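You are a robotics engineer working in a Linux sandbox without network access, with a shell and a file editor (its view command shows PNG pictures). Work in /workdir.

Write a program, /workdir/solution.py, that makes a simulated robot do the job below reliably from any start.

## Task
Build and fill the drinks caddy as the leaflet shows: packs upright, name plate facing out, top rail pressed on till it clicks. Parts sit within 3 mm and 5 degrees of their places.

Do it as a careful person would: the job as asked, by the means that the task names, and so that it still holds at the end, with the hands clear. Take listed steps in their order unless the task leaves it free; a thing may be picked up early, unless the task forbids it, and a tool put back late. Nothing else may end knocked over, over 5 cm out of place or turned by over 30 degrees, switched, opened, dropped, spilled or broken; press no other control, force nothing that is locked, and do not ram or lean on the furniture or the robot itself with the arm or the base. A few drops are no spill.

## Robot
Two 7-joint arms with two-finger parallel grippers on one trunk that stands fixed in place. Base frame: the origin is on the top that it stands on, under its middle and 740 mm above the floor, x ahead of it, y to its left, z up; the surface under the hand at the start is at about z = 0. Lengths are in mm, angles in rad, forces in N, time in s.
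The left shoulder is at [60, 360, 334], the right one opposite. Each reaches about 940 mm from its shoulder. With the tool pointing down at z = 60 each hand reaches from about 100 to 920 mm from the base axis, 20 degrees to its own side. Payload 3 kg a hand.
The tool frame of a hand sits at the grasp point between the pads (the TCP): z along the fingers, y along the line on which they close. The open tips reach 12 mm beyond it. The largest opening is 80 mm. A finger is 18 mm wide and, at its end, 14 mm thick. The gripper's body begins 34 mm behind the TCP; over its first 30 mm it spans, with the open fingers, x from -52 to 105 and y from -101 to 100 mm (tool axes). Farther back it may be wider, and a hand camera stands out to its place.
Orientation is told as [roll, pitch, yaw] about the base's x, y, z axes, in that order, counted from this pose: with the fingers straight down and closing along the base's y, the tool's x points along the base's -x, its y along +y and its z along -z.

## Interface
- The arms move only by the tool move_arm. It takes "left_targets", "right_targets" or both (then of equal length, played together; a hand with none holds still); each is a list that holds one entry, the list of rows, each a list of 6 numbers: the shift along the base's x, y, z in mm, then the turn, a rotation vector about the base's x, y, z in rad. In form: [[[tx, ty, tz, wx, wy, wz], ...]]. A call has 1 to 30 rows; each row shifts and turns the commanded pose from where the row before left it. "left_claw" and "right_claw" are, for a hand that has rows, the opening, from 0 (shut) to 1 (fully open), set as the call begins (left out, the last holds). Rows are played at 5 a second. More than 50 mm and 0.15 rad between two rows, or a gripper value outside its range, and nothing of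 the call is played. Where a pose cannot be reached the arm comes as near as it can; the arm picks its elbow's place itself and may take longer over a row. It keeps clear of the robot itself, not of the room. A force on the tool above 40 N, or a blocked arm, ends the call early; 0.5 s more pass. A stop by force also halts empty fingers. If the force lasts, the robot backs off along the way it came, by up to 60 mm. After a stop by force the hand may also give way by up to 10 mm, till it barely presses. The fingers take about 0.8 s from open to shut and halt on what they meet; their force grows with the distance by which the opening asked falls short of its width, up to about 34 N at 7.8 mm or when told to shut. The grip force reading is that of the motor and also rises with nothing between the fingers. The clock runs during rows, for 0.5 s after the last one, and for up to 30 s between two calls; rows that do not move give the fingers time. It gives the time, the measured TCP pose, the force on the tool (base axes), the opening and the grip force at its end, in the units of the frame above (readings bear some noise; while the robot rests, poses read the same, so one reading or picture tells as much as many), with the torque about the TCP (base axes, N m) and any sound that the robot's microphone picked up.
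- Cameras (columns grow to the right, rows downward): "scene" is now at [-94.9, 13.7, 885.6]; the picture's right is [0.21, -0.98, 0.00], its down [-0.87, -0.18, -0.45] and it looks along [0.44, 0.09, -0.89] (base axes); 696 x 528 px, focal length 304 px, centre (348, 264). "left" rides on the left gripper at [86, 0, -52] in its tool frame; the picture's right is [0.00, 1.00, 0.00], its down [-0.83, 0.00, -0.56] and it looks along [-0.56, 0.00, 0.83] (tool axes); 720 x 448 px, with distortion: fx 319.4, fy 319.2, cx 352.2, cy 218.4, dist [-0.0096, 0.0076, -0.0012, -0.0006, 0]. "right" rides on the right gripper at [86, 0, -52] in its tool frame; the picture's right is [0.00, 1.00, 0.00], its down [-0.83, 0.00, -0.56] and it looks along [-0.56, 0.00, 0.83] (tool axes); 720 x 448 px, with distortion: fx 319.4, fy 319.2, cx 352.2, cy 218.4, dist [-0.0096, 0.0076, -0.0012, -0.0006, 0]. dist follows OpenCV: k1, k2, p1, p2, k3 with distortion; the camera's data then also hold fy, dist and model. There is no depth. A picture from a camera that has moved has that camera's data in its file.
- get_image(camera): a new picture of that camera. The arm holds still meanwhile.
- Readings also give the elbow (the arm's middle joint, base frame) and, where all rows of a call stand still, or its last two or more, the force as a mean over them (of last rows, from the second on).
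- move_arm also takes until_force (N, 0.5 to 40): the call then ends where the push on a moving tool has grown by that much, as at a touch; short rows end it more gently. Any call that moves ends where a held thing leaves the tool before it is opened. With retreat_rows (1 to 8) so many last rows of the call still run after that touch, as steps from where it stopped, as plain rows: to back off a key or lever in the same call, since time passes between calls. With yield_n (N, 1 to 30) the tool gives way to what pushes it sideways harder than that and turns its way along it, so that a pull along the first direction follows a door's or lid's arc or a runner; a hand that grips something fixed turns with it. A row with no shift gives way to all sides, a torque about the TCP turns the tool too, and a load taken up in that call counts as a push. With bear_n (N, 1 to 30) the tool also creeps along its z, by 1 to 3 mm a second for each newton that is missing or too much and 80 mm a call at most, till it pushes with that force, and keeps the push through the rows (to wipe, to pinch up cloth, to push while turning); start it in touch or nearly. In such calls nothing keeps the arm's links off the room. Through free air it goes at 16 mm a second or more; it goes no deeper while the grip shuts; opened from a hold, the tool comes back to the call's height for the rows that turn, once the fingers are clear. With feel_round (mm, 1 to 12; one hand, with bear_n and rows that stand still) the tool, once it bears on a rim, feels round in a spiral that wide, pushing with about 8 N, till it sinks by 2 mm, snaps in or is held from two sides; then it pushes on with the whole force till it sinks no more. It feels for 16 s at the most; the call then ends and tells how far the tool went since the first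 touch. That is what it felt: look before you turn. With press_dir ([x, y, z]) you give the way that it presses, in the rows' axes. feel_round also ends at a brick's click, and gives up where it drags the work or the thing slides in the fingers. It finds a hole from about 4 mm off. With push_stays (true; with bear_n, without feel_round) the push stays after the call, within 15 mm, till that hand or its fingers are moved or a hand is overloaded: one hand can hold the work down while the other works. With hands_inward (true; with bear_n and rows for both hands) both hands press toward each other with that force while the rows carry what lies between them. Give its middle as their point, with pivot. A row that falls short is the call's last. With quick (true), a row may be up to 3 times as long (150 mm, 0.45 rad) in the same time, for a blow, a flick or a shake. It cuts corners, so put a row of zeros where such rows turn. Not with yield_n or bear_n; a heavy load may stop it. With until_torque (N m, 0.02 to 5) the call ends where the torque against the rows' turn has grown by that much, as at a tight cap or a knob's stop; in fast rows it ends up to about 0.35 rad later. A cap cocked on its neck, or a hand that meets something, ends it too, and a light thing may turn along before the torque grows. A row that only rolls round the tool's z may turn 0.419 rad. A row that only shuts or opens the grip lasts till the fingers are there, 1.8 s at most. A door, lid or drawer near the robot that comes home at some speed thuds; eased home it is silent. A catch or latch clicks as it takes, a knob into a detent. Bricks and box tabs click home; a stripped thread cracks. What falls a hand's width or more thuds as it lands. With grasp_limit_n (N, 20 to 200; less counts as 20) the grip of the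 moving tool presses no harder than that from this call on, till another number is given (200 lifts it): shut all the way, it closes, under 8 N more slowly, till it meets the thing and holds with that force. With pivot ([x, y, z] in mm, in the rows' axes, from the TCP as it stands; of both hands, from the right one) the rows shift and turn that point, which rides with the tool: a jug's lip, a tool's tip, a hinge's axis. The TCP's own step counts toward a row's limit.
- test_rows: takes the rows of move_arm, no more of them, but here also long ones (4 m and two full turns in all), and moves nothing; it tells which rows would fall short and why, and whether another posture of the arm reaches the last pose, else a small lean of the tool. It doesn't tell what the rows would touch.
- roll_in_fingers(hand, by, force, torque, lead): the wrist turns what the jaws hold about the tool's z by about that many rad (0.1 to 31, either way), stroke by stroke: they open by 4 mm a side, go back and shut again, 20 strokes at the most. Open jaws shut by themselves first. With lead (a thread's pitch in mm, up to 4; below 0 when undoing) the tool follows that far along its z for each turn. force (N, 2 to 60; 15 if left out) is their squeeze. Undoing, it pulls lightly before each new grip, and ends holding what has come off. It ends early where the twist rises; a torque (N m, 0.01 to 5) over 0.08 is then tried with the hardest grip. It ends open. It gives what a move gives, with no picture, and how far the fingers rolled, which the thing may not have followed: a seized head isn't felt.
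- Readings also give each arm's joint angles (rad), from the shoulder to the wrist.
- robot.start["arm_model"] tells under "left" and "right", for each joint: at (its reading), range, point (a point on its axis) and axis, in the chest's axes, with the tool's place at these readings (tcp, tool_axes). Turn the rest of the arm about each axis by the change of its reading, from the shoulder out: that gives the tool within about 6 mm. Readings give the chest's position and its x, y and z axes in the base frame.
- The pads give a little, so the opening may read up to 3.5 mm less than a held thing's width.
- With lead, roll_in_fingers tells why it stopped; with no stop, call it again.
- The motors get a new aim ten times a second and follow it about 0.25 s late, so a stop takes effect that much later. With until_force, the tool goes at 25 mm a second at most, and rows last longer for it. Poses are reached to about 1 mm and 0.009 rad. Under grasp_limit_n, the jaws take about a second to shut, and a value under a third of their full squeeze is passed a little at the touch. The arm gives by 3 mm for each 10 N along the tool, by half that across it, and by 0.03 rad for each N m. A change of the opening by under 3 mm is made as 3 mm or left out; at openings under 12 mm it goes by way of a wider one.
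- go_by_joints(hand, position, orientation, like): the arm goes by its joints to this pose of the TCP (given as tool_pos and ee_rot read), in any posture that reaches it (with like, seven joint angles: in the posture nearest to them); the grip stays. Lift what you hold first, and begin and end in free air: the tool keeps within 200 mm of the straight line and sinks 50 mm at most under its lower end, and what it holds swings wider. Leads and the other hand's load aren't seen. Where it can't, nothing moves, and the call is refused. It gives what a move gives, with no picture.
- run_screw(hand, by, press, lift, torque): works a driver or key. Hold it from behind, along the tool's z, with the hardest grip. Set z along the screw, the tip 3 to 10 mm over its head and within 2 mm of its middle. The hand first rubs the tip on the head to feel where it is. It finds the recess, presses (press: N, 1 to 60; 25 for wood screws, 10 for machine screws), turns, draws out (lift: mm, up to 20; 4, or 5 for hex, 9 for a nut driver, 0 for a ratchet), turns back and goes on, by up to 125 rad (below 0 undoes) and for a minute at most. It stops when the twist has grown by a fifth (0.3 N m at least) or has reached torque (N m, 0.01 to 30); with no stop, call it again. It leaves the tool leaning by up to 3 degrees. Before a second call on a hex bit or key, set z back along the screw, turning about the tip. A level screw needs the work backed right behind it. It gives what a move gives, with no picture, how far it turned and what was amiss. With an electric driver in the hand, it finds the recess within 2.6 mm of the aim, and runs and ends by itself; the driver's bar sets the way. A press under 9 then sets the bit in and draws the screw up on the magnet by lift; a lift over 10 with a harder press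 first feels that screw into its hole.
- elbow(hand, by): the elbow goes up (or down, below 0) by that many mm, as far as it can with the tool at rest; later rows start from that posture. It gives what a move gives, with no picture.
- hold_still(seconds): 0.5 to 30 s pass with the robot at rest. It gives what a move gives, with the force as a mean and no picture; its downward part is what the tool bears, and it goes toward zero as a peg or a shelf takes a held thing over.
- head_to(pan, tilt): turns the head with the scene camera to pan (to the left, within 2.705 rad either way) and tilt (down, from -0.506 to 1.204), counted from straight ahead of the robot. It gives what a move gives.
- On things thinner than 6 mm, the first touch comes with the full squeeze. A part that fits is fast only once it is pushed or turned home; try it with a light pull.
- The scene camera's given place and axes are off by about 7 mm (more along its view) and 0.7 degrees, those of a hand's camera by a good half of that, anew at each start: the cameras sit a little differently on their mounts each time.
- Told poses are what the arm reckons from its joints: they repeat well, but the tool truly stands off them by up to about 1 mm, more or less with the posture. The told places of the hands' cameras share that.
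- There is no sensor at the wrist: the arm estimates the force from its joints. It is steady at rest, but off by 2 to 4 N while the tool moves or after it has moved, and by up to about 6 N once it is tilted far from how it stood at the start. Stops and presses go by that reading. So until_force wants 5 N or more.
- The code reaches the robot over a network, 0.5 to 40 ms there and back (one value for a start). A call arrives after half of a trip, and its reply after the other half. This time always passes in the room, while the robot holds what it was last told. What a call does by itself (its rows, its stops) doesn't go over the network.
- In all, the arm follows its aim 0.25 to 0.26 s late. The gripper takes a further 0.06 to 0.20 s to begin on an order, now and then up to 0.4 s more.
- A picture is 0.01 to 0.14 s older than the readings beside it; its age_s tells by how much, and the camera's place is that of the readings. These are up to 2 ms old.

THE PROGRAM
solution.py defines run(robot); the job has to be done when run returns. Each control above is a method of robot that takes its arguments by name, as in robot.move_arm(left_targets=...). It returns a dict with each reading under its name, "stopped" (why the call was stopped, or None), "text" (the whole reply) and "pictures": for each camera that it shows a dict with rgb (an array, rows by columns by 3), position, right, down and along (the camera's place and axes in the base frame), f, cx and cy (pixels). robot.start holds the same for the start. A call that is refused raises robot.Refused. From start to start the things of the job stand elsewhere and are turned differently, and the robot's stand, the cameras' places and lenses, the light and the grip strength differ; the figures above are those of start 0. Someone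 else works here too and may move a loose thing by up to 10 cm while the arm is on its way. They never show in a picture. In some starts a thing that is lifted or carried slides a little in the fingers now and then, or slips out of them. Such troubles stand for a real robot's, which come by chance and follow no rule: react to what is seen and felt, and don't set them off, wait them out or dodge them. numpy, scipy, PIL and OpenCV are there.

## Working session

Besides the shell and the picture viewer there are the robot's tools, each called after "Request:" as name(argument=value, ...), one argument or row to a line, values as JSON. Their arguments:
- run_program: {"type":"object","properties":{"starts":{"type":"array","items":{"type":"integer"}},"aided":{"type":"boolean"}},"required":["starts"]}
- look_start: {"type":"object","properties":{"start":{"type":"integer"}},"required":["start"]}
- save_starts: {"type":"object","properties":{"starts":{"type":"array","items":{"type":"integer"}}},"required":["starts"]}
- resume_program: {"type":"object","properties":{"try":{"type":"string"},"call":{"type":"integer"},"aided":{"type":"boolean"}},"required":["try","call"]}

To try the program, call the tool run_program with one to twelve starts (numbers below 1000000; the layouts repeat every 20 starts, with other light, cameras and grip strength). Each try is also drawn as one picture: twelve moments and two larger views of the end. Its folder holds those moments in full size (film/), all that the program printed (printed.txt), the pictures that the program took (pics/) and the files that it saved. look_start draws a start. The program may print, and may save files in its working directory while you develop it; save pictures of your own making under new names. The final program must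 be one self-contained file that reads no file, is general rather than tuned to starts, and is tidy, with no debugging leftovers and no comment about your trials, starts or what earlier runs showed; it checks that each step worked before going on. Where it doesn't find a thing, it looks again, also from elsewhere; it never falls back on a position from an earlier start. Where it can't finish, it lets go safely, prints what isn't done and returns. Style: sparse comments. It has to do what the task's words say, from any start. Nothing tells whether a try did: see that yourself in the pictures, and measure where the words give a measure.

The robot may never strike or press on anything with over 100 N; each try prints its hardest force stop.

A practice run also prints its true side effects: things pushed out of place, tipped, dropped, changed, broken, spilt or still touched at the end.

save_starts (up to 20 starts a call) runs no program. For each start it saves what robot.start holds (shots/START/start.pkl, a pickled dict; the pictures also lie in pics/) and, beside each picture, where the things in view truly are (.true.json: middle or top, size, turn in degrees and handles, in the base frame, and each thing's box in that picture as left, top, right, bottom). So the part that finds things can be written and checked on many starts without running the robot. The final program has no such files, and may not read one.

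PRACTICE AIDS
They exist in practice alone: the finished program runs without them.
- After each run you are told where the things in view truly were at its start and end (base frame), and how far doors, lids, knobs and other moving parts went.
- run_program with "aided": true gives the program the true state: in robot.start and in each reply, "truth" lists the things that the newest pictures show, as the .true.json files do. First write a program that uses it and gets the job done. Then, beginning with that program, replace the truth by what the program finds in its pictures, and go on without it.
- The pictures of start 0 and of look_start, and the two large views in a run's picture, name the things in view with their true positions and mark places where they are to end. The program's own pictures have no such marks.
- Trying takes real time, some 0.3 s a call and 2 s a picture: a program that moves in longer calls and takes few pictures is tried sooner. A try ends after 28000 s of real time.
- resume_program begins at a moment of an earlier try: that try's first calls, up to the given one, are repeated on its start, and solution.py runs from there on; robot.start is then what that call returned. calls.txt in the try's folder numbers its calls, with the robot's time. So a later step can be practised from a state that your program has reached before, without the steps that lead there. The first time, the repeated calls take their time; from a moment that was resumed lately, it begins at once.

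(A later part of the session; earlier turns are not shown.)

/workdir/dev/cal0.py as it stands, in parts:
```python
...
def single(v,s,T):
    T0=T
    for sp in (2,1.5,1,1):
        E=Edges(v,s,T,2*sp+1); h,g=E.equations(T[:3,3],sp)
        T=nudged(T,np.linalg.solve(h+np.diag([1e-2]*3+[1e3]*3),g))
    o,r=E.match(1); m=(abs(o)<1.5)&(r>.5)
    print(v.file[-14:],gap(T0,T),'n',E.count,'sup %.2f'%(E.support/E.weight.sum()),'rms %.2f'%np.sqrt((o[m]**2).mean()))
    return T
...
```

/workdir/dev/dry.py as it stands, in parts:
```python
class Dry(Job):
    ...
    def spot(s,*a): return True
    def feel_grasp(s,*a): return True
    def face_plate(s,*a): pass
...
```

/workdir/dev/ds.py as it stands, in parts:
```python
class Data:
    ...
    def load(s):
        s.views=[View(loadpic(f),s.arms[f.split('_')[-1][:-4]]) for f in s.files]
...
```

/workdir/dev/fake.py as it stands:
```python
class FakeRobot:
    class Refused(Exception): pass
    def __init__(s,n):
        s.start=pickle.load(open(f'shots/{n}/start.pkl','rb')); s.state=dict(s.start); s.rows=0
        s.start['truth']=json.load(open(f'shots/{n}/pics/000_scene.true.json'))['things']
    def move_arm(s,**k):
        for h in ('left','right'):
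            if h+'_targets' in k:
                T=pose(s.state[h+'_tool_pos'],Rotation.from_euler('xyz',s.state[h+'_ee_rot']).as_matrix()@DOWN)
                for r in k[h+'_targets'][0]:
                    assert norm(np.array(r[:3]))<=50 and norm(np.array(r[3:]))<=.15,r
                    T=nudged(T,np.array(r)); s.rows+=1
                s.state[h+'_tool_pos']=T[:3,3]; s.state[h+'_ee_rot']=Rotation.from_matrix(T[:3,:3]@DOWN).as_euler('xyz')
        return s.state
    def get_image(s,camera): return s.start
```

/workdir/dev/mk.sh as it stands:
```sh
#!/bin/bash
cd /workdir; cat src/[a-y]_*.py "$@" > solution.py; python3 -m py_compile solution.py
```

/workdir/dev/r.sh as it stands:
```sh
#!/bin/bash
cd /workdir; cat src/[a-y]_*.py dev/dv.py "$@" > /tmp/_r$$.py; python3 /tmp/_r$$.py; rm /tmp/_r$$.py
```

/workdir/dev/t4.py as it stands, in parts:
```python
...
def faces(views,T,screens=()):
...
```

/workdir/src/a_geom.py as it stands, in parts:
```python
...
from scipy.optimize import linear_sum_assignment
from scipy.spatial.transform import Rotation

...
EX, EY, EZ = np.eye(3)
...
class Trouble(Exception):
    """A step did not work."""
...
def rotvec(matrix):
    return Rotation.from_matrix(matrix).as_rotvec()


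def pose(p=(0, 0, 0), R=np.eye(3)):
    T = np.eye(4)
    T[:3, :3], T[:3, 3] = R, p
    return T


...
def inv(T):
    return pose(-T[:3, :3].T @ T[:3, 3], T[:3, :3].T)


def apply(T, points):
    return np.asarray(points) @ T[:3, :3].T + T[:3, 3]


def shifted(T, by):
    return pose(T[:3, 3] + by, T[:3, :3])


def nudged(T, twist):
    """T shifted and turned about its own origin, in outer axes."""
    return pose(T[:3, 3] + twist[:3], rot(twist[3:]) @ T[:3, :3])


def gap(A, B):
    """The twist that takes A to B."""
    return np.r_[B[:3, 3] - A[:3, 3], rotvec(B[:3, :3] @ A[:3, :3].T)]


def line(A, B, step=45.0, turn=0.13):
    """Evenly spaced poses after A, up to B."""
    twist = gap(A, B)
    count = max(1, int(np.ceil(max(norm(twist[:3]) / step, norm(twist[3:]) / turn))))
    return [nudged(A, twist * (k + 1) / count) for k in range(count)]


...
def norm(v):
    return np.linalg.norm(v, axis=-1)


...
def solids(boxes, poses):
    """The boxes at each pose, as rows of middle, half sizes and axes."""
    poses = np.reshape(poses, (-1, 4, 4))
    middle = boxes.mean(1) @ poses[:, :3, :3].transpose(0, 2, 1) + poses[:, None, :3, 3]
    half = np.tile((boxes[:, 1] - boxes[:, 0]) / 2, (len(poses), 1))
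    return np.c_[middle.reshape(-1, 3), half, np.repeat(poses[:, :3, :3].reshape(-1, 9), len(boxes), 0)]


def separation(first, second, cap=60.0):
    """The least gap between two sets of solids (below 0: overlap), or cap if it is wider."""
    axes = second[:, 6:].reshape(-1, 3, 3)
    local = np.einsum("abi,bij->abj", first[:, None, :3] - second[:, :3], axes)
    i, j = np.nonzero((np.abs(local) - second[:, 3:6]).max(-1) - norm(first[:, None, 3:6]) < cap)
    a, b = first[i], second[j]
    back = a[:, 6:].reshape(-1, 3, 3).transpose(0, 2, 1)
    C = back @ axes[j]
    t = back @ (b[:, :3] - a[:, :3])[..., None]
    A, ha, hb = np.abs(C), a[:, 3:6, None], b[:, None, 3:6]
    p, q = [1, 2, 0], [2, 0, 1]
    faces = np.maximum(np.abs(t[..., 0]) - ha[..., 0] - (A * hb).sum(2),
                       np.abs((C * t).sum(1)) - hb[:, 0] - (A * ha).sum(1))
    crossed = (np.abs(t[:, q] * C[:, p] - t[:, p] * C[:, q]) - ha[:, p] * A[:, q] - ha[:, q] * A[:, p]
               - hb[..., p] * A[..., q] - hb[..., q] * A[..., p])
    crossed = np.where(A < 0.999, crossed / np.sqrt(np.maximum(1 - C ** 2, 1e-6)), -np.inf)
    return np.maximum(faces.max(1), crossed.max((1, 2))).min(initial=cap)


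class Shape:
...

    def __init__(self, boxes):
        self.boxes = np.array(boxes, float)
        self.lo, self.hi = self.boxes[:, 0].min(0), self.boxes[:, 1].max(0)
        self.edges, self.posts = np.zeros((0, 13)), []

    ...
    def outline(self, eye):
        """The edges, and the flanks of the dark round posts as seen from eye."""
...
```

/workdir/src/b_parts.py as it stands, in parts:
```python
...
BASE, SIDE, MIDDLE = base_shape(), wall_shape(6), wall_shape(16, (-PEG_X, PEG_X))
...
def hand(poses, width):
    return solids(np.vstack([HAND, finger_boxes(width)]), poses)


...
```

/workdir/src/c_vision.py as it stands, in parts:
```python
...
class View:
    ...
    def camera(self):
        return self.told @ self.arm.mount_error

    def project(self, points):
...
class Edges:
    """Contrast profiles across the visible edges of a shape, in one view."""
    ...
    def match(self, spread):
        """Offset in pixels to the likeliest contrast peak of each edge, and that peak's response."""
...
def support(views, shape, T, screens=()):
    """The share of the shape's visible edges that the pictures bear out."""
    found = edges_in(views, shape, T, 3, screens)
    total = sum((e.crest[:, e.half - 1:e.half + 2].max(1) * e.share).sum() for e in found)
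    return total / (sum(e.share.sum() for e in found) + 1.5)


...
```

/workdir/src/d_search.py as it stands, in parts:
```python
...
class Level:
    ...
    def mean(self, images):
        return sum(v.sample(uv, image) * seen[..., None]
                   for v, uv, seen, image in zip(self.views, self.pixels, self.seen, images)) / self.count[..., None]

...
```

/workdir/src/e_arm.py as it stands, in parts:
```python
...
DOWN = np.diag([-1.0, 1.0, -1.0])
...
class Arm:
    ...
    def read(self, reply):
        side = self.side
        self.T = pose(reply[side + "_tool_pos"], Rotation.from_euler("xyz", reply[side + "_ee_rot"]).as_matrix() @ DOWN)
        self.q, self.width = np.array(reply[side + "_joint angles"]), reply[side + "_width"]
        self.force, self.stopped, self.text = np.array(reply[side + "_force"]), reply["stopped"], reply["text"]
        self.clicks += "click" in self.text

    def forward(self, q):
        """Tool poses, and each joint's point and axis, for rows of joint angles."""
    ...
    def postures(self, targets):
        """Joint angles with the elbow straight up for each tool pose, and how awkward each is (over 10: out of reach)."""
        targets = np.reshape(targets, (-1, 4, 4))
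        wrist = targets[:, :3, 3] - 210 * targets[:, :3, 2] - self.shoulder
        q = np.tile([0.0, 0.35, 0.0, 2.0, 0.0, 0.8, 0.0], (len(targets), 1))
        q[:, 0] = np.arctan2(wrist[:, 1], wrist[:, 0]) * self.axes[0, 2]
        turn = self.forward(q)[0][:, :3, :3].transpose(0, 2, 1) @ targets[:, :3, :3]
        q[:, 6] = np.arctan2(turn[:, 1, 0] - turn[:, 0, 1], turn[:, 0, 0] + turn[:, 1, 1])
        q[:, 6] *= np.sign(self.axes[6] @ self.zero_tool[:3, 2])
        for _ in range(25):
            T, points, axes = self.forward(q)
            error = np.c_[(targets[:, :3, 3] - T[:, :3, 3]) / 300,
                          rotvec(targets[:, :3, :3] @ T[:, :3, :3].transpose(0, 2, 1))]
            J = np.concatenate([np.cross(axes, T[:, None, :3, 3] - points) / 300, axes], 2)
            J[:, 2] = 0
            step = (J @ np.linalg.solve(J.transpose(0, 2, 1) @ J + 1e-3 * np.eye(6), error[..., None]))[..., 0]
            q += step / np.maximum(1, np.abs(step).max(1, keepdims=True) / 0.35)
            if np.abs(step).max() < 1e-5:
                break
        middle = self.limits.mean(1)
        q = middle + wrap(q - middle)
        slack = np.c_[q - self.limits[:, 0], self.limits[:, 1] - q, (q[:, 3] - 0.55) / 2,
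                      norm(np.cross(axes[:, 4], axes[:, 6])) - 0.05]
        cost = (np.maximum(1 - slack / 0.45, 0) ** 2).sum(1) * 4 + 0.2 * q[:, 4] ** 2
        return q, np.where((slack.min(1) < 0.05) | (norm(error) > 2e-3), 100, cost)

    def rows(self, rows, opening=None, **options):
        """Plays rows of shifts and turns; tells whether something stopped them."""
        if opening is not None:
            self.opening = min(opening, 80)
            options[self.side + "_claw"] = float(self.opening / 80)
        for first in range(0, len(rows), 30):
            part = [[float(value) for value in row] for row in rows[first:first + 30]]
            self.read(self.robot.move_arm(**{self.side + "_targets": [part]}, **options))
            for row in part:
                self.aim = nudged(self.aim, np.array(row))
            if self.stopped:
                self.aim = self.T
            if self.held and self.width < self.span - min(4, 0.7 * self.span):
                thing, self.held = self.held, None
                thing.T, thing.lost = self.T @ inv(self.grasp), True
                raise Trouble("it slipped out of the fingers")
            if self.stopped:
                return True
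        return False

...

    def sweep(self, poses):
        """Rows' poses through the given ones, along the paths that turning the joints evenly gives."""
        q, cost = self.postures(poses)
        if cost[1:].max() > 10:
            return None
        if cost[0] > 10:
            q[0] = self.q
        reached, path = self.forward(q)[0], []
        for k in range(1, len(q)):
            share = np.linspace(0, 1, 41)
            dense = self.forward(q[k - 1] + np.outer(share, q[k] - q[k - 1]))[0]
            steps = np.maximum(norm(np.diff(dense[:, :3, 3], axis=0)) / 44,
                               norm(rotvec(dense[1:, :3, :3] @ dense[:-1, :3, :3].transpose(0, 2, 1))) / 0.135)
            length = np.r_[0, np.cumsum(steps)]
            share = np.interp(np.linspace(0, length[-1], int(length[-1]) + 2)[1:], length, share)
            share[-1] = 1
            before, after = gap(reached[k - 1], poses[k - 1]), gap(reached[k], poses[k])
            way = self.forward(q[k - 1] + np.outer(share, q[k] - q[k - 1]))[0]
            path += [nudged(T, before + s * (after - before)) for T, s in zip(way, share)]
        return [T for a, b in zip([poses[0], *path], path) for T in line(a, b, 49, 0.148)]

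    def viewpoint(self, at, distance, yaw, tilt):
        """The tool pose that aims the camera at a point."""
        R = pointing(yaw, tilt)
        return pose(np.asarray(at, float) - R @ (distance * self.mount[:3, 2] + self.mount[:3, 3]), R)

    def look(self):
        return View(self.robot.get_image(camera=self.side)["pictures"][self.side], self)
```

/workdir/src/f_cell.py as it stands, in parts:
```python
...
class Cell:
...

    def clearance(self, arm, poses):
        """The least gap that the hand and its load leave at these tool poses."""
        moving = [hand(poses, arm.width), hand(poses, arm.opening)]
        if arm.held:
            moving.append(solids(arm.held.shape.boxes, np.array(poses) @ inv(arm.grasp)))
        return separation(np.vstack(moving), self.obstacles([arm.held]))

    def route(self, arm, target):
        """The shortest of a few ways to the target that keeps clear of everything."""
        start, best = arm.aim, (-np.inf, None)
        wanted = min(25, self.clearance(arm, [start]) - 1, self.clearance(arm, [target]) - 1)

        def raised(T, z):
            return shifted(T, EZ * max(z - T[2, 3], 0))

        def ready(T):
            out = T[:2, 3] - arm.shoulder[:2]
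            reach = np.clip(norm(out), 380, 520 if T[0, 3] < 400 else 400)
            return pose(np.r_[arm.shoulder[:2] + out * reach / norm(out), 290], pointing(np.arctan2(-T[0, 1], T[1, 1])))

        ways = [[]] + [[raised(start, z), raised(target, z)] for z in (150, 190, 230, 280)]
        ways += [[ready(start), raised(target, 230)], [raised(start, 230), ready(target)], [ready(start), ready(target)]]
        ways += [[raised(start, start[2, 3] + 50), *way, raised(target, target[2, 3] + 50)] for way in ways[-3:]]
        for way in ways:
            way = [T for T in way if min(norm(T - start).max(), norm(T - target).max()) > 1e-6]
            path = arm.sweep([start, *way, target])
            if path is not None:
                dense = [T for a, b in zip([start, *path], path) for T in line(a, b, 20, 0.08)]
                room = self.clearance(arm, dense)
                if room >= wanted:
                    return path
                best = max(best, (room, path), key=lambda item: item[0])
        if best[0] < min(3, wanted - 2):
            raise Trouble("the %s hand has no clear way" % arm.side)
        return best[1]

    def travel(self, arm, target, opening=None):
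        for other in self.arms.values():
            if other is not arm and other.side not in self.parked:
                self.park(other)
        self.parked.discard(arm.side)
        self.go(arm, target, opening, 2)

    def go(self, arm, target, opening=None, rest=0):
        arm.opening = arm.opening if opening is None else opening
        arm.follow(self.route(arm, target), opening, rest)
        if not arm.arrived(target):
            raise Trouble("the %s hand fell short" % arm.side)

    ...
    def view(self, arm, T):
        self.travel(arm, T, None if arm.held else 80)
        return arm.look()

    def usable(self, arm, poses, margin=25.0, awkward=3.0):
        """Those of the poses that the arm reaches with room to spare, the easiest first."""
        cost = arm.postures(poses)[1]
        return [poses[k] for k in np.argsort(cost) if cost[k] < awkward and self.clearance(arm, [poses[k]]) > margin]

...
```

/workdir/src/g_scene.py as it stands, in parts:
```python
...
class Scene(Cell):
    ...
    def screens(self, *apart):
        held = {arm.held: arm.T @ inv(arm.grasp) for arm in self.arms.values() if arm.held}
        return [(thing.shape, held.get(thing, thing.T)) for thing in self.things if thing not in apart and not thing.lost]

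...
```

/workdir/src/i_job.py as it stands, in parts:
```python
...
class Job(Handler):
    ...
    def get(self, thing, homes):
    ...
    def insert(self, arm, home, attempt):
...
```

View /workdir/start0/pics/000_scene.png

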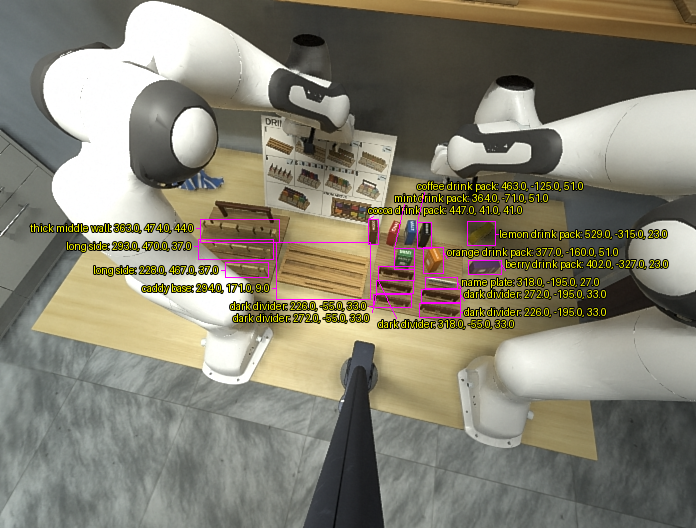

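```bash
cd /workdir && python3 - <<'EOF'
import re
def sub(f,a,b,cnt=1):
    s=open(f).read(); assert a in s,(f,a); open(f,'w').write(s.replace(a,b,cnt))
sub('src/a_geom.py','from scipy.spatial','from scipy.sparse.csgraph import dijkstra\nfrom scipy.spatial')
sub('src/a_geom.py','''def separation(first, second, cap=60.0):
    """The least gap between two sets of solids (below 0: overlap), or cap if it is wider."""''','''def separations(first, second, cap):
    """For each solid of the first set, its least gap to the second (below 0: overlap), or cap if that is less."""''')
sub('src/a_geom.py','''    return np.maximum(faces.max(1), crossed.max((1, 2))).min(initial=cap)
''','''    least = np.full(len(first), float(cap))
    np.minimum.at(least, i, np.maximum(faces.max(1), crossed.max((1, 2))))
    return least


def separation(first, second, cap=60.0):
    return separations(first, second, cap).min()
''')
s=open('src/e_arm.py').read()
a=s.index('    def sweep('); b=s.index('    def viewpoint(')
s=s[:a]+'''    def sweep(self, q, poses):
        """Rows' poses from one pose to another, along the path that turning the joints evenly gives."""
        def reached(shares):
            return self.forward(q[0] + np.outer(shares, q[1] - q[0]))[0]

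        shares = np.linspace(0, 1, 41)
        dense = reached(shares)
        steps = np.maximum(norm(np.diff(dense[:, :3, 3], axis=0)) / 44,
                           norm(rotvec(dense[1:, :3, :3] @ dense[:-1, :3, :3].transpose(0, 2, 1))) / 0.135)
        length = np.r_[0, np.cumsum(steps)]
        shares = np.r_[np.interp(np.linspace(0, length[-1], int(length[-1]) + 2)[1:-1], length, shares), 1]
        before, after = gap(dense[0], poses[0]), gap(dense[-1], poses[1])
        path = [nudged(T, before + s * (after - before)) for T, s in zip(reached(shares), shares)]
        return [T for a, b in zip([poses[0], *path], path) for T in line(a, b, 49, 0.148)]

'''+s[b:]
s=s.replace("cost = (np.maximum(1 - slack / 0.45, 0) ** 2).sum(1) * 4","cost = (np.maximum(1 - slack / 0.35, 0) ** 2).sum(1) * 3")
open('src/e_arm.py','w').write(s)
s=open('src/f_cell.py').read()
a=s.index('    def clearance('); b=s.index('    def travel(')
s=s[:a]+'''    def clearance(self, arm, poses):
        """The gap that the hand and its load leave at each of these tool poses."""
        moving = [hand(poses, arm.width), hand(poses, arm.opening)]
        if arm.held:
            moving.append(solids(arm.held.shape.boxes, np.array(poses) @ inv(arm.grasp)))
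        obstacles = self.obstacles([arm.held])
        return np.min([separations(part, obstacles, 30).reshape(len(poses), -1).min(1) for part in moving], 0)

    def waypoints(self, arm, ends):
        """The two ends, then poses above them and high between them, with their joint angles."""
        raised = [shifted(T, EZ * by) for T in ends for by in (30, 70, 120, 170) if T[2, 3] + by < 330]
        q, cost = arm.postures(ends + raised)
        q[0] = q[0] if cost[0] < 10 else arm.q
        if cost[1] > 10:
            raise Trouble("the place is out of the %s hand's reach" % arm.side)
        upright = arm.postures([pose(arm.shoulder * (1, 1, 0) + (reach, 0, z), DOWN)
                                for reach in (380, 480, 600) for z in (210, 300)])[0]
        high = np.array([[turn, *bent[1:6], roll] for bent in upright for roll in q[:2, 6]
                         for turn in np.linspace(q[0, 0], q[1, 0], 4)])
        kept = [k for k in range(len(q)) if k < 2 or cost[k] < 10]
        return np.array([*np.array(ends + raised)[kept], *arm.forward(high)[0]]), np.vstack([q[kept], high])

    def route(self, arm, target):
        """The shortest way to the target that keeps clear of everything, by more the farther it is from its ends."""
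        poses, q = self.waypoints(arm, [arm.aim, target])
        room = self.clearance(arm, poses)

        def clear(path, margin):
            away = norm(np.array(path)[:, None, :3, 3] - poses[:2, :3, 3])
            return self.clearance(arm, path) >= np.minimum((room[:2] - 2 + 0.12 * away).min(1), margin)

        for margin in (22, 8):
            length = norm(poses[:, None, :3, 3] - poses[:, :3, 3]) / 60 + np.abs(q[:, None] - q).max(2) / 0.2 + 2
            length[:, ~clear(poses, margin)] = 0
            legs = {}
            while True:
                previous = dijkstra(length, indices=0, return_predecessors=True)[1]
                if previous[1] < 0:
                    break
                way = [1]
                while way[0]:
                    way.insert(0, previous[way[0]])
                for a, b in zip(way, way[1:]):
                    if (a, b) not in legs:
                        path = legs[a, b] = arm.sweep(q[[a, b]], poses[[a, b]])
                        dense = [T for A, B in zip([poses[a], *path], path) for T in line(A, B, 20, 0.08)]
                        length[a, b] *= clear(dense, margin).all()
                if all(length[a, b] for a, b in zip(way, way[1:])):
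                    return [T for a, b in zip(way, way[1:]) for T in [*legs[a, b], poses[b]]]
        raise Trouble("the %s hand has no clear way" % arm.side)

'''+s[b:]
s=s.replace("self.go(arm, target, opening, 2)","self.go(arm, target, opening, 1)")
s=s.replace('''        cost = arm.postures(poses)[1]
        return [poses[k] for k in np.argsort(cost) if cost[k] < awkward and self.clearance(arm, [poses[k]]) > margin]''','''        cost, room = arm.postures(poses)[1], self.clearance(arm, poses)
        return [poses[k] for k in np.argsort(cost) if cost[k] < awkward and room[k] > margin]''')
open('src/f_cell.py','w').write(s)
EOF
(N="range(0,20,2)" dev/r.sh dev/fake.py dev/dry.py > /tmp/o1 2>&1 &  N="range(1,20,2)" dev/r.sh dev/fake.py dev/dry.py > /tmp/o2 2>&1; wait); cat /tmp/o1 /tmp/o2
```

```text
lemon: no grip suits it
lemon: the right hand has no clear way
lemon: the right hand has no clear way
lemon: the right hand has no clear way
lemon: the right hand has no clear way
lemon: the right hand has no clear way
FAIL the lemon would not go in
0 rows 1768 62s nam/L(0.4,0.4)0 lon(0.2,0.2)0 lonx840 mid(0.2,0.2)x1040 div(0.2,0.2)0 div/L(0.2,0.2)0 div/L(0.2,0.2)1 min/L>0 div(0.2,0.2)0 div(0.2,0.2)0 cof0 cha0 mal0 ora(0.2,0.2)>0 ber/L(0.4,1.2)0 ora0 coc0 min0 lem(0.2,0.2)>0 lem>0 lem>0 lem(0.6,1.0)>1
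2 rows 1567 14s ber/L(0.2,0.2)>0 nam/L(0.2,0.2)0 lon(0.2,0.2)0 lon0 midx560 div/L(0.2,0.2)0 div/L(0.2,0.2)0 div/L(0.2,0.2)0 min(0.2,0.2)>0 div(0.2,0.2)0 div(0.2,0.2)0 ber0 cof(0.2,0.2)0 cha(0.2,0.2)0 mal0 ora0 coc(0.2,0.2)0 lem(0.2,0.2)0 min0 top(0.4,0.4)0
4 rows 1835 21s coc/L>0 cof/L(0.2,0.2)>0 nam(0.2,0.2)0 lon(0.2,0.2)x840 lon(0.2,0.2)x841 mid/L(0.2,0.2)x-1040 div/L(0.2,0.2)0 div/L(0.2,0.2)0 div/L(0.2,0.2)0 min/L(0.2,0.2)>0 div(0.2,0.2)0 div(0.2,0.2)0 ber(0.2,0.2)0 cof(0.2,0.2)0 cha(0.2,0.2)0 mal0 ora0 coc0 lem(0.2,0.2)0 min0 top/L(0.2,0.2)0
6 rows 1732 26s ber/L(0.2,0.2)>0 coc(0.4,0.4)>0 nam(0.4,0.4)1 lon0 lon(0.2,0.2)0 midx560 div/L(0.2,0.2)0 div/L(0.2,0.2)0 div(0.2,0.2)0 div/L(0.2,0.2)0 div(0.2,0.2)0 ber0 cof(0.2,0.2)0 cha(0.2,0.2)0 mal0 ora0 coc(0.2,0.2)0 min0 lem(0.4,1.2)>0 lem(0.2,0.2)0 top(0.4,0.4)0
8 rows 1906 24s coc/L>0 nam(0.2,0.2)0 lon(0.2,0.2)x840 lon(0.4,0.4)x840 mid(0.4,0.4)x1040 div(0.2,0.2)0 div/L(0.2,0.2)0 div1 div/L(0.2,0.2)1 min/L(0.2,0.2)>0 div(0.2,0.2)0 ber(0.2,0.2)0 cha(0.2,0.2)0 mal0 coc>0 cof(0.4,1.2)>0 cof(0.2,0.2)0 ora0 coc0 lem(0.2,0.2)0 min(0.2,0.2)0 top/L(0.4,0.4)0
10 rows 1622 17s coc/L>0 nam(0.2,0.2)0 lon(0.2,0.2)x840 lon(0.2,0.2)x840 mid(0.2,0.2)x1040 div(0.2,0.2)0 div/L(0.2,0.2)0 div/L(0.2,0.2)0 cha/L(0.2,0.2)>0 div(0.2,0.2)0 div(0.2,0.2)0 ber(0.2,0.2)0 cof0 cha(0.2,0.2)0 mal0 ora0 coc0 lem(0.2,0.2)0 min0 top/L(0.4,0.4)0
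orange: the orange pack cannot be gripped
orange: the orange pack cannot be gripped
orange: the orange pack cannot be gripped
orange: the orange pack cannot be gripped
orange: the orange pack cannot be gripped
orange: the orange pack cannot be gripped
FAIL the orange would not go in
12 rows 1625 34s coc/L>0 nam(0.2,0.2)0 lon/L(0.6,0.6)x-840 lon/L(0.4,0.4)x-840 mid/L(0.4,0.4)x-1040 div(0.2,0.2)0 div/L(0.2,0.2)0 div(0.2,0.2)0 div/L(0.2,0.2)1 mal/L(0.2,0.2)>0 min/L(0.2,0.2)>0 div(0.2,0.2)0 ber(0.2,0.2)0 cof0 cha(0.2,0.2)0 mal0 coc0 min(0.2,0.2)0
long side: the right hand has no clear way
long side: the right hand has no clear way
long side: the right hand has no clear way
long side: the right hand has no clear way
long side: the right hand has no clear way
long side: the right hand has no clear way
FAIL the long side would not go in
14 rows 212 72s coc/L>0 nam(0.2,0.2)0 lon(0.2,0.2)x840
Traceback (most recent call last):
  File "/tmp/_r2940.py", line 1515, in <module>
    try: j.work(); j.finish()
         ~~~~~~^^
  File "/tmp/_r2940.py", line 1318, in work
    self.install(thing, task[2])
                        ~~~~^^^
TypeError: 'NoneType' object is not subscriptable
orange: no grip suits it
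orange: no grip suits it
orange: no grip suits it
orange: no grip suits it
orange: no grip suits it
orange: no grip suits it
FAIL the orange would not go in
1 rows 2443 69s ber/L>0 nam/L(0.4,0.4)1 lon/L(0.4,0.4)x-840 lon/L(0.4,0.4)0 mid(0.4,0.4)x1040 div(0.2,0.2)0 div(0.2,0.2)0 div/L(0.2,0.2)0 div/L(0.2,0.2)1 div/L(0.2,0.2)1 ber0 cof0 cha(0.2,0.2)0 mal0 coc(0.2,0.2)0 min0 ora>0 ora>0 ora>0 ora>0 ora>0 ora>0 ora>0 ora>0 ora>0 ora>0 ora>0 ora>0 ora>0 ora>0 ora>0 ora>0 ora>0 ora>0 ora>0 ora>0 ora>0 ora>0 ora>0 ora>0
long side: the right hand has no clear way
long side: the right hand has no clear way
long side: the right hand has no clear way
long side: the right hand has no clear way
long side: the right hand has no clear way
long side: the right hand has no clear way
FAIL the long side would not go in
3 rows 218 65s ber/L>0 nam/L(0.4,0.4)1 lon(0.2,0.2)x840
name plate: no grip suits it
name plate: no grip suits it
name plate: no grip suits it
name plate: no grip suits it
name plate: no grip suits it
name plate: no grip suits it
FAIL the name plate would not go in
5 rows 0 0s 
coffee: no grip suits it
coffee: no grip suits it
coffee: no grip suits it
coffee: no grip suits it
coffee: no grip suits it
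coffee: no grip suits it
FAIL the coffee would not go in
7 rows 2325 93s coc/L>0 nam(0.2,0.2)1 lon/L(0.4,0.4)x-840 lon/L(0.4,0.4)0 mid/L(0.2,0.2)x-1040 div(0.2,0.2)0 div/L(0.2,0.2)0 div/L(0.2,0.2)1 min/L(0.2,0.2)>0 div(0.2,0.2)0 div(0.2,0.2)0 ber(0.6,1.0)0 cha(0.2,0.2)0 mal0 coc>0 cof>0 cof>0 cof>0 cof>0 cof>0 cof>0 cof>0 cof>0 cof>0 cof>0 cof>0 cof>0 cof>0 cof>0 cof>0 cof>0 cof>0 cof>0 cof>0 cof>0 cof>0 cof>0 cof>0 cof>0
9 rows 1782 28s coc/L>0 nam(0.2,0.2)0 lon(0.2,0.2)1 lon(0.2,0.2)x840 mid(0.2,0.2)x1040 div(0.2,0.2)0 div/L(0.2,0.2)0 div/L(0.2,0.2)0 min/L(0.2,0.2)>0 div(0.2,0.2)0 div(0.2,0.2)0 ber(0.2,0.2)0 cof0 cha(0.2,0.2)0 mal0 ora0 coc0 min(0.2,0.2)0 lem(0.4,1.2)>0 lem(0.2,0.2)0 top/L(0.2,0.2)0
11 rows 1675 35s coc/L>0 nam(0.2,0.2)1 lon(0.2,0.2)x840 lon(0.2,0.2)x840 mid(0.2,0.2)x1040 div(0.2,0.2)0 div/L(0.2,0.2)1 div/L(0.2,0.2)0 cha/L(0.2,0.2)>0 div/L(0.2,0.2)0 div/L(0.2,0.2)0 ber/L(0.4,0.4)0 cof/L(0.4,0.4)0 cha/L(0.2,0.2)0 mal/L0 ora0 coc0 lem(0.2,0.2)0 min0 top/L(0.2,0.2)0
malt: the mint pack cannot be gripped
malt: the mint pack cannot be gripped
malt: the mint pack cannot be gripped
malt: the mint pack cannot be gripped
malt: the mint pack cannot be gripped
malt: the mint pack cannot be gripped
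FAIL the malt would not go in
13 rows 1153 53s ber/L>0 nam/L(0.2,0.2)0 lon/L(0.4,0.4)x-840 lon/L(0.4,0.4)x-840 mid/L(0.2,0.2)x-1040 div/L(0.2,0.2)1 div/L(0.2,0.2)0 div/L(0.2,0.2)0 cof/L(0.2,0.2)>0 div(0.2,0.2)0 div(0.2,0.2)2 ber0 cof(0.2,0.2)0 cha0
name plate: the cocoa pack cannot be gripped
name plate: the cocoa pack cannot be gripped
name plate: the cocoa pack cannot be gripped
name plate: the cocoa pack cannot be gripped
name plate: the cocoa pack cannot be gripped
name plate: the cocoa pack cannot be gripped
FAIL the name plate would not go in
15 rows 0 55s 
17 rows 1757 26s coc/L>0 nam(0.2,0.2)0 lon(0.2,0.2)0 lon(0.2,0.2)x840 mid(0.2,0.2)x1040 div(0.2,0.2)0 div/L(0.2,0.2)0 div/L(0.2,0.2)0 cha/L(0.2,0.2)>0 div(0.2,0.2)0 div(0.2,0.2)2 ber(0.4,0.4)0 cof0 cha0 mal0 ora0 coc0 min0 lem(0.2,0.2)>0 lem(0.4,1.2)>0 lem(0.2,0.2)0 top/L(0.2,0.2)0
lemon: no grip suits it
lemon: no grip suits it
lemon: no grip suits it
lemon: no grip suits it
lemon: no grip suits it
lemon: no grip suits it
FAIL the lemon would not go in
19 rows 2636 94s ber/L>0 nam/L(0.4,0.4)0 lonx840 lon(0.2,0.2)x840 mid(0.2,0.2)x1040 div(0.2,0.2)0 div/L(0.2,0.2)0 div/L(0.2,0.2)1 min/L(0.2,0.2)>0 ora/L(0.2,0.2)>0 div/L(0.2,0.2)0 div(0.2,0.2)0 ber0 cof0 cha0 mal0 ora(0.2,0.2)0 coc(0.2,0.2)0 min0 lem(0.2,0.2)>0 lem>0 lem>0 lem>0 lem>0 lem>0 lem>0 lem>0 lem>0 lem>0 lem>0 lem>0 lem>0 lem>0 lem>0 lem>0 lem>0 lem>0 lem>0 lem>0 lem>0 lem>0 lem>0 lem>0
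```

```bash
cd /workdir && cat > dev/dbg.py <<'EOF'


# ======== debugging wrapper
import json, time, pickle, base64, zlib, traceback, io
np.set_printoptions(precision=2, suppress=True, linewidth=200)
class D:
    calls = 0; t = 0; pics = 0; truth = {}; t0 = time.time(); n = 0; depth = 0; stop_after = None; state = None; overlays = True
_log = open('log.txt', 'w')
def log(*a):
    print('[%d %.0fs r%.0f]' % (D.calls, D.t, time.time() - D.t0), *a, file=_log, flush=True)
def P(T): return np.r_[T[:3, 3], np.degrees(Rotation.from_matrix(T[:3, :3]).as_euler('xyz'))].round(1) if T is not None else None
def G(A, B):
    g = gap(A, B); return np.r_[g[:3], np.degrees(g[3:])].round(2)
_print = print
def print(*a, **k):
    if 'file' not in k: log('PRINT', *a)
    _print(*a, **k)
class Spy:
    def __init__(s, r): s._r = r; s.start = r.start; s.Refused = r.Refused
    def __getattr__(s, name):
        f = getattr(s._r, name)
        def g(*a, **k):
            rep = f(*a, **k); D.calls += 1; D.t = rep.get('time_s', D.t)
            if name == 'get_image':
                D.pics += 1; tr = rep.get('truth')
                if tr: D.truth = tr if isinstance(tr, list) else tr['things']
            else:
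                h = 'left' if 'left_targets' in k or k.get('hand') == 'left' else 'right'
                rows = k.get(h + '_targets', [[]])[0]
                extra = [l for l in rep['text'].split('\n') if not l.startswith(('left_', 'right_', 'time_s', 'chest', 'head pan', 'truth'))]
                log('   ', name, h[0], len(rows), {a: (round(b, 2) if isinstance(b, float) else b) for a, b in k.items() if 'targets' not in a}, 'p', rep[h + '_tool_pos'], 'F', rep[h + '_force'], 'w', rep[h + '_width'], 'gf', rep[h + '_finger_force'], 'STOP %s' % rep['stopped'] if rep['stopped'] else '', ' | '.join(extra)[:300])
            return rep
        return g
def _draw(v, items, screens=()):
    sc = 1.5; im = (255 * (v.rgb / 255) ** 0.8).astype(np.uint8); im = cv2.resize(im, None, fx=sc, fy=sc, interpolation=cv2.INTER_CUBIC)
    for shape, T in items:
        E = Edges(v, shape, T, 4, screens)
        if not E.count: continue
        off, r = E.match(1.5); ed = shape.outline(apply(inv(T), v.camera[:3, 3]))
        for k, o, rr in zip(E.index, off, r):
            uv = (v.project(apply(T, ed[k, :6].reshape(2, 3))) + .5) * sc - .5
            col = (0, 255, 0) if abs(o) < 0.7 and rr > .3 else (255, 255, 0) if abs(o) < 1.5 and rr > .3 else (255, 0, 0)
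            m = uv.mean(0); uv = m + (uv - m) * 0.5
            cv2.line(im, tuple((uv[0] * 16).astype(int)), tuple((uv[1] * 16).astype(int)), col, 1, cv2.LINE_AA, 4)
    return np.ascontiguousarray(im[::-1, ::-1])
def overlay(tag, v, items, screens=()):
    if D.overlays: cv2.imwrite('o%03d_%s.jpg' % (getattr(v, 'pic', 0), tag.replace(' ', '')), _draw(v, items, screens)[..., ::-1], [1, 85])
def nearest(thing, T=None):
    T = thing.T if T is None else T
    if not D.truth: return ''
    c = apply(T, (thing.shape.lo + thing.shape.hi) / 2); t = min(D.truth, key=lambda t: norm(c - t['centre']))
    return 'truth %s %s d=%s yaw %s tilt %s' % (t['name'], t['centre'], (c - t['centre']).round(1), t.get('yaw'), t.get('tilt'))
SHAPES = {k: v for k, v in list(globals().items()) if isinstance(v, Shape)}
class Pk(pickle.Pickler):
    def persistent_id(s, o):
        if isinstance(o, Spy): return 'robot'
        if isinstance(o, Shape):
            for k, v in SHAPES.items():
                if v is o: return k
        if isinstance(o, View): return 'view'
    def reducer_override(s, o):
        if isinstance(o, type) and globals().get(o.__name__) is o and o.__name__ in ('Job', 'Arm', 'Thing', 'Shape', 'Grip'): return eval, (o.__name__,)
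        return NotImplemented
class Unpk(pickle.Unpickler):
    def persistent_load(s, k): return s.robot if k == 'robot' else None if k == 'view' else SHAPES[k]
    def find_class(s, m, n): return (lambda name: globals()[name]) if n == 'eval' else super().find_class(m, n)
def dump(o, name):
    b = io.BytesIO(); Pk(b).dump(o); open(name, 'wb').write(b.getvalue())
def wrapm(cls, name):
    def deco(f):
        if hasattr(cls, name):
            orig = getattr(cls, name); setattr(cls, name, lambda s, *a, **k: f(orig, s, *a, **k))
    return deco
_views = {}
@wrapm(Arm, 'look')
def _(o, s):
    v = o(s); v.pic = D.pics
    _views[v.pic] = dict(side=s.side, mount=s.mount, mount_error=s.mount_error, width=s.width, doubt=s.doubt, held=s.held and s.held.name, grasp=s.grasp, call=D.calls, truth=D.truth,
        things=[(t.name, [k for k, x in SHAPES.items() if x is t.shape][0], t.T, t.home, t.lost) for t in D.job.things])
    return v
@wrapm(Job, 'spot')
def _(o, s, views, thing, *a, **k):
    before = thing.T; r = o(s, views, thing, *a, **k)
    log('spot', thing.name, 'pic', views[0].pic, r, 'sup %.2f' % support(views, thing.shape, thing.T, s.screens(thing)), P(thing.T), 'moved', G(before, thing.T), nearest(thing))
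    if not r or thing is not s.base: overlay('spot_' + thing.name, views[0], [(thing.shape, thing.T)], s.screens(thing))
    return r
@wrapm(Job, 'feel_grasp')
def _(o, s, arm, view, *a, **k):
    before = arm.grasp; r = o(s, arm, view, *a, **k); T = view.tool @ inv(arm.grasp)
    log('grasp', arm.held.name, 'pic', view.pic, r, 'sup %.2f' % support([view], arm.held.shape, T), 'change in tool', G(inv(before), inv(arm.grasp)), 'at', P(T), nearest(arm.held, T))
    overlay('grasp_' + arm.held.name, view, [(arm.held.shape, T), (BASE, s.base.T)], s.screens(arm.held, s.base) + [(arm.held.shape, T)])
    return r
@wrapm(Job, 'take')
def _(o, s, thing, grip, *a, **k):
    log('TAKE', thing.name, grip.arm.side, P(thing.T), 'grasp', P(grip.grasp), 'goal', P(grip.goal)); r = o(s, thing, grip, *a, **k); log('taken', r); return r
@wrapm(Job, 'let_go')
def _(o, s, arm, *a, **k):
    if arm.held: log('let go', arm.held.name, 'on base', P(inv(s.base.T) @ arm.T @ inv(arm.grasp)))
    return o(s, arm, *a, **k)
@wrapm(Job, 'align')
def _(o, s, arm, target, *a, **k):
    log('align from', G(arm.T, target)); r = o(s, arm, target, *a, **k); log('align to', G(arm.T, target)); return r
@wrapm(Job, 'survey')
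def _(o, s):
    o(s)
    for t in s.things: log('found', t.name, P(t.T))
    for a in s.arms.values(): log('mount', a.side, G(np.eye(4), a.mount_error))
@wrapm(Job, 'easiest')
def _(o, s, *a):
    D.n += 1; dump(s, 'state_%04d.pkl' % D.calls); dump(_views, 'views.pkl')
    if D.stop_after is not None and D.n > D.stop_after: raise Trouble('debug stop')
    r = o(s, *a); log('=== INSTALL', r[1].name); return r
@wrapm(Job, '__init__')
def _(o, s, robot):
    D.job = s
    if D.state:
        u = Unpk(io.BytesIO(zlib.decompress(base64.b64decode(D.state)))); u.robot = robot; old = u.load(); s.__dict__.update(old.__dict__)
        s.survey = lambda: None; todo = s.todo; s.steps = lambda: todo
        type(s).survey = lambda s: None; type(s).steps = lambda s: todo; del s.survey, s.steps
    else: o(s, robot)
_run = run
def run(robot):
    try: _run(Spy(robot))
    except Exception:
        log(traceback.format_exc()); _print(traceback.format_exc()[-600:])
    dump(_views, 'views.pkl'); log('END')
EOF
cat > dev/md.sh <<'EOF'
#!/bin/bash
# md.sh [stop_after|None] [state.pkl] [extra.py]
cd /workdir
echo "D.stop_after = ${1:-None}" > /tmp/opt.py
if [ -n "$2" ] && [ "$2" != "-" ]; then python3 -c "
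import base64,zlib,sys
print('D.state = %r' % base64.b64encode(zlib.compress(open('$2','rb').read())).decode())" >> /tmp/opt.py; fi
dev/mk.sh dev/dbg.py /tmp/opt.py $3
EOF
chmod +x dev/md.sh; dev/md.sh 5; sed -n 1,40p runs/007_start101/calls.txt | cut -c1-200; ls runs/007_start101 runs/007_start101/pics | head -50
```

```text
1 2.7 s move_arm
2 5.1 s move_arm
3 5.1 s get_image
4 7.9 s move_arm
5 7.9 s get_image
6 11.3 s move_arm
7 11.3 s get_image
8 13.7 s move_arm
9 13.8 s get_image
10 16.5 s move_arm
11 16.6 s get_image
12 18.5 s move_arm
13 18.6 s get_image
14 21.3 s move_arm
15 21.4 s get_image
16 24.1 s move_arm
17 24.2 s get_image
18 26.7 s move_arm
19 26.8 s get_image
20 33.4 s move_arm
21 38.9 s move_arm
22 39.0 s get_image
23 41.7 s move_arm
24 41.7 s get_image
25 46.9 s move_arm
26 47.0 s get_image
27 49.3 s move_arm
28 49.4 s get_image
29 52.1 s move_arm
30 52.2 s get_image
31 55.7 s move_arm
32 55.8 s get_image
33 62.2 s move_arm
34 62.2 s get_image
35 64.4 s move_arm
36 64.4 s get_image
37 67.6 s move_arm
38 67.7 s get_image
39 71.2 s move_arm
40 71.2 s get_image
runs/007_start101:
cal.pkl
calls.txt
data.json
film
film.png
pics
printed.txt
solution.py

runs/007_start101/pics:
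000_left.json
000_left.png
000_right.json
000_right.png
000_scene.json
000_scene.png
004_left.json
004_left.png
006_left.json
006_left.png
009_left.json
009_left.png
011_left.json
011_left.png
014_left.json
014_left.png
016_left.json
016_left.png
018_left.json
018_left.png
021_left.json
021_left.png
023_left.json
023_left.png
028_right.json
028_right.png
030_right.json
030_right.png
033_right.json
033_right.png
035_right.json
035_right.png
038_right.json
038_right.png
040_right.json
040_right.png
043_right.json
043_right.png
045_right.json
```

Request:
run_program(
  starts=[22,24],
  aided=true,
)

```text
start 22: the program ran to its end; ended at 309 s after 168 calls; force stops 0; side effects: caddy plate is still touched; picture: runs/008_start22/film.png
truly, at the start (base frame, mm): caddy base middle [246.0, 75.0, 9.0], turned -6.0 degrees; long side middle [231.0, 393.0, 37.0], turned -87.0 degrees; long side middle [296.0, 396.0, 37.0], turned -87.0 degrees; thick middle wall middle [366.0, 400.0, 44.0], turned -87.0 degrees; dark divider middle [224.0, -155.0, 33.0], turned 0.0 degrees; dark divider middle [225.0, -295.0, 33.0], turned 0.0 degrees; dark divider middle [270.0, -154.0, 33.0], turned 0.0 degrees; dark divider middle [271.0, -294.0, 33.0], turned 0.0 degrees; dark divider middle [316.0, -154.0, 33.0], turned 0.0 degrees; name plate middle [317.0, -294.0, 27.0], turned -90.0 degrees; orange drink pack middle [412.0, -51.0, 41.0], turned -4.0 degrees; cocoa drink pack middle [379.0, -260.0, 51.0], turned -90.0 degrees; lemon drink pack middle [445.0, -331.0, 51.0], turned -90.0 degrees; mint drink pack middle [378.0, -116.0, 51.0], turned -90.0 degrees; berry drink pack middle [379.0, -332.0, 51.0], turned -90.0 degrees; coffee drink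 pack middle [445.0, -259.0, 51.0], turned -90.0 degrees
truly, at the end (base frame, mm): caddy base middle [246.0, 75.0, 9.0], turned -6.0 degrees; long side middle [231.0, 393.0, 37.0], turned -87.0 degrees; long side middle [296.0, 396.0, 37.0], turned -87.0 degrees; thick middle wall middle [366.0, 400.0, 44.0], turned -87.0 degrees; dark divider middle [224.0, -155.0, 33.0], turned 0.0 degrees; dark divider middle [225.0, -295.0, 33.0], turned 0.0 degrees; dark divider middle [270.0, -154.0, 33.0], turned 0.0 degrees; dark divider middle [271.0, -294.0, 33.0], turned 0.0 degrees; dark divider middle [316.0, -154.0, 33.0], turned 0.0 degrees; name plate middle [362.0, 650.0, 280.0], turned 17.0 degrees; orange drink pack middle [412.0, -51.0, 41.0], turned -4.0 degrees; cocoa drink pack middle [379.0, -260.0, 51.0], turned -90.0 degrees; lemon drink pack middle [445.0, -331.0, 51.0], turned -90.0 degrees; mint drink pack middle [378.0, -116.0, 51.0], turned -90.0 degrees; berry drink pack middle [562.0, -246.0, 41.0], turned -45.0 degrees; coffee drink pack middle [445.0, -259.0, 51.0], turned -90.0 degrees
Looking again: the base is not clear to see
Looking again: a divider is missing
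Looking again: a divider is missing
name plate: it stopped 8 mm above its place
name plate: it stopped 8 mm above its place
name plate: it stopped 9 mm above its place
name plate: it stopped 9 mm above its place
name plate: it stopped 9 mm above its place
name plate: it stopped 9 mm above its place
Not finished: the name plate would not go in

start 24: the program ran to its end; ended at 233 s after 129 calls; force stops 0; side effects: caddy plate is still touched; picture: runs/008_start24/film.png
truly, at the start (base frame, mm): caddy base middle [329.0, 180.0, 9.0], turned 130.0 degrees; long side middle [238.0, 485.0, 37.0], turned -90.0 degrees; long side middle [303.0, 485.0, 37.0], turned -90.0 degrees; thick middle wall middle [373.0, 485.0, 44.0], turned -90.0 degrees; dark divider middle [226.0, -55.0, 33.0], turned 0.0 degrees; dark divider middle [226.0, -195.0, 33.0], turned 0.0 degrees; dark divider middle [272.0, -55.0, 33.0], turned 0.0 degrees; dark divider middle [272.0, -195.0, 33.0], turned 0.0 degrees; dark divider middle [318.0, -55.0, 33.0], turned 0.0 degrees; name plate middle [318.0, -195.0, 27.0], turned -90.0 degrees; orange drink pack middle [461.0, -77.0, 51.0], turned 174.0 degrees; cocoa drink pack middle [365.0, -158.0, 51.0], turned 149.0 degrees; lemon drink pack middle [437.0, -237.0, 51.0], turned -135.0 degrees; mint drink pack middle [380.0, -17.0, 51.0], turned -90.0 degrees; berry drink pack middle [380.0, -233.0, 51.0], turned -90.0 degrees; coffee drink pack middle [427.0, -146.0, 51.0], turned 2.0 degrees
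truly, at the end (base frame, mm): caddy base middle [335.0, 185.0, 9.0], turned 130.0 degrees; long side middle [238.0, 485.0, 37.0], turned -90.0 degrees; long side middle [303.0, 485.0, 37.0], turned -90.0 degrees; thick middle wall middle [373.0, 485.0, 44.0], turned -90.0 degrees; dark divider middle [226.0, -55.0, 33.0], turned 0.0 degrees; dark divider middle [226.0, -195.0, 33.0], turned 0.0 degrees; dark divider middle [272.0, -55.0, 33.0], turned 0.0 degrees; dark divider middle [272.0, -195.0, 33.0], turned 0.0 degrees; dark divider middle [318.0, -55.0, 33.0], turned 0.0 degrees; name plate middle [365.0, -653.0, 280.0], turned 163.0 degrees; orange drink pack middle [461.0, -77.0, 51.0], turned 174.0 degrees; cocoa drink pack middle [434.0, -155.0, 51.0], turned 141.0 degrees; lemon drink pack middle [437.0, -237.0, 51.0], turned -135.0 degrees; mint drink pack middle [380.0, -17.0, 51.0], turned -90.0 degrees; berry drink pack middle [380.0, -233.0, 51.0], turned -90.0 degrees; coffee drink pack middle [560.0, -371.0, 41.0], turned 0.0 degrees
name plate: it slipped out of the fingers
name plate: it stopped 13 mm above its place
name plate: it stopped 9 mm above its place
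name plate: it stopped 9 mm above its place
name plate: it stopped 13 mm above its place
name plate: it stopped 10 mm above its place
Not finished: the name plate would not go in
```

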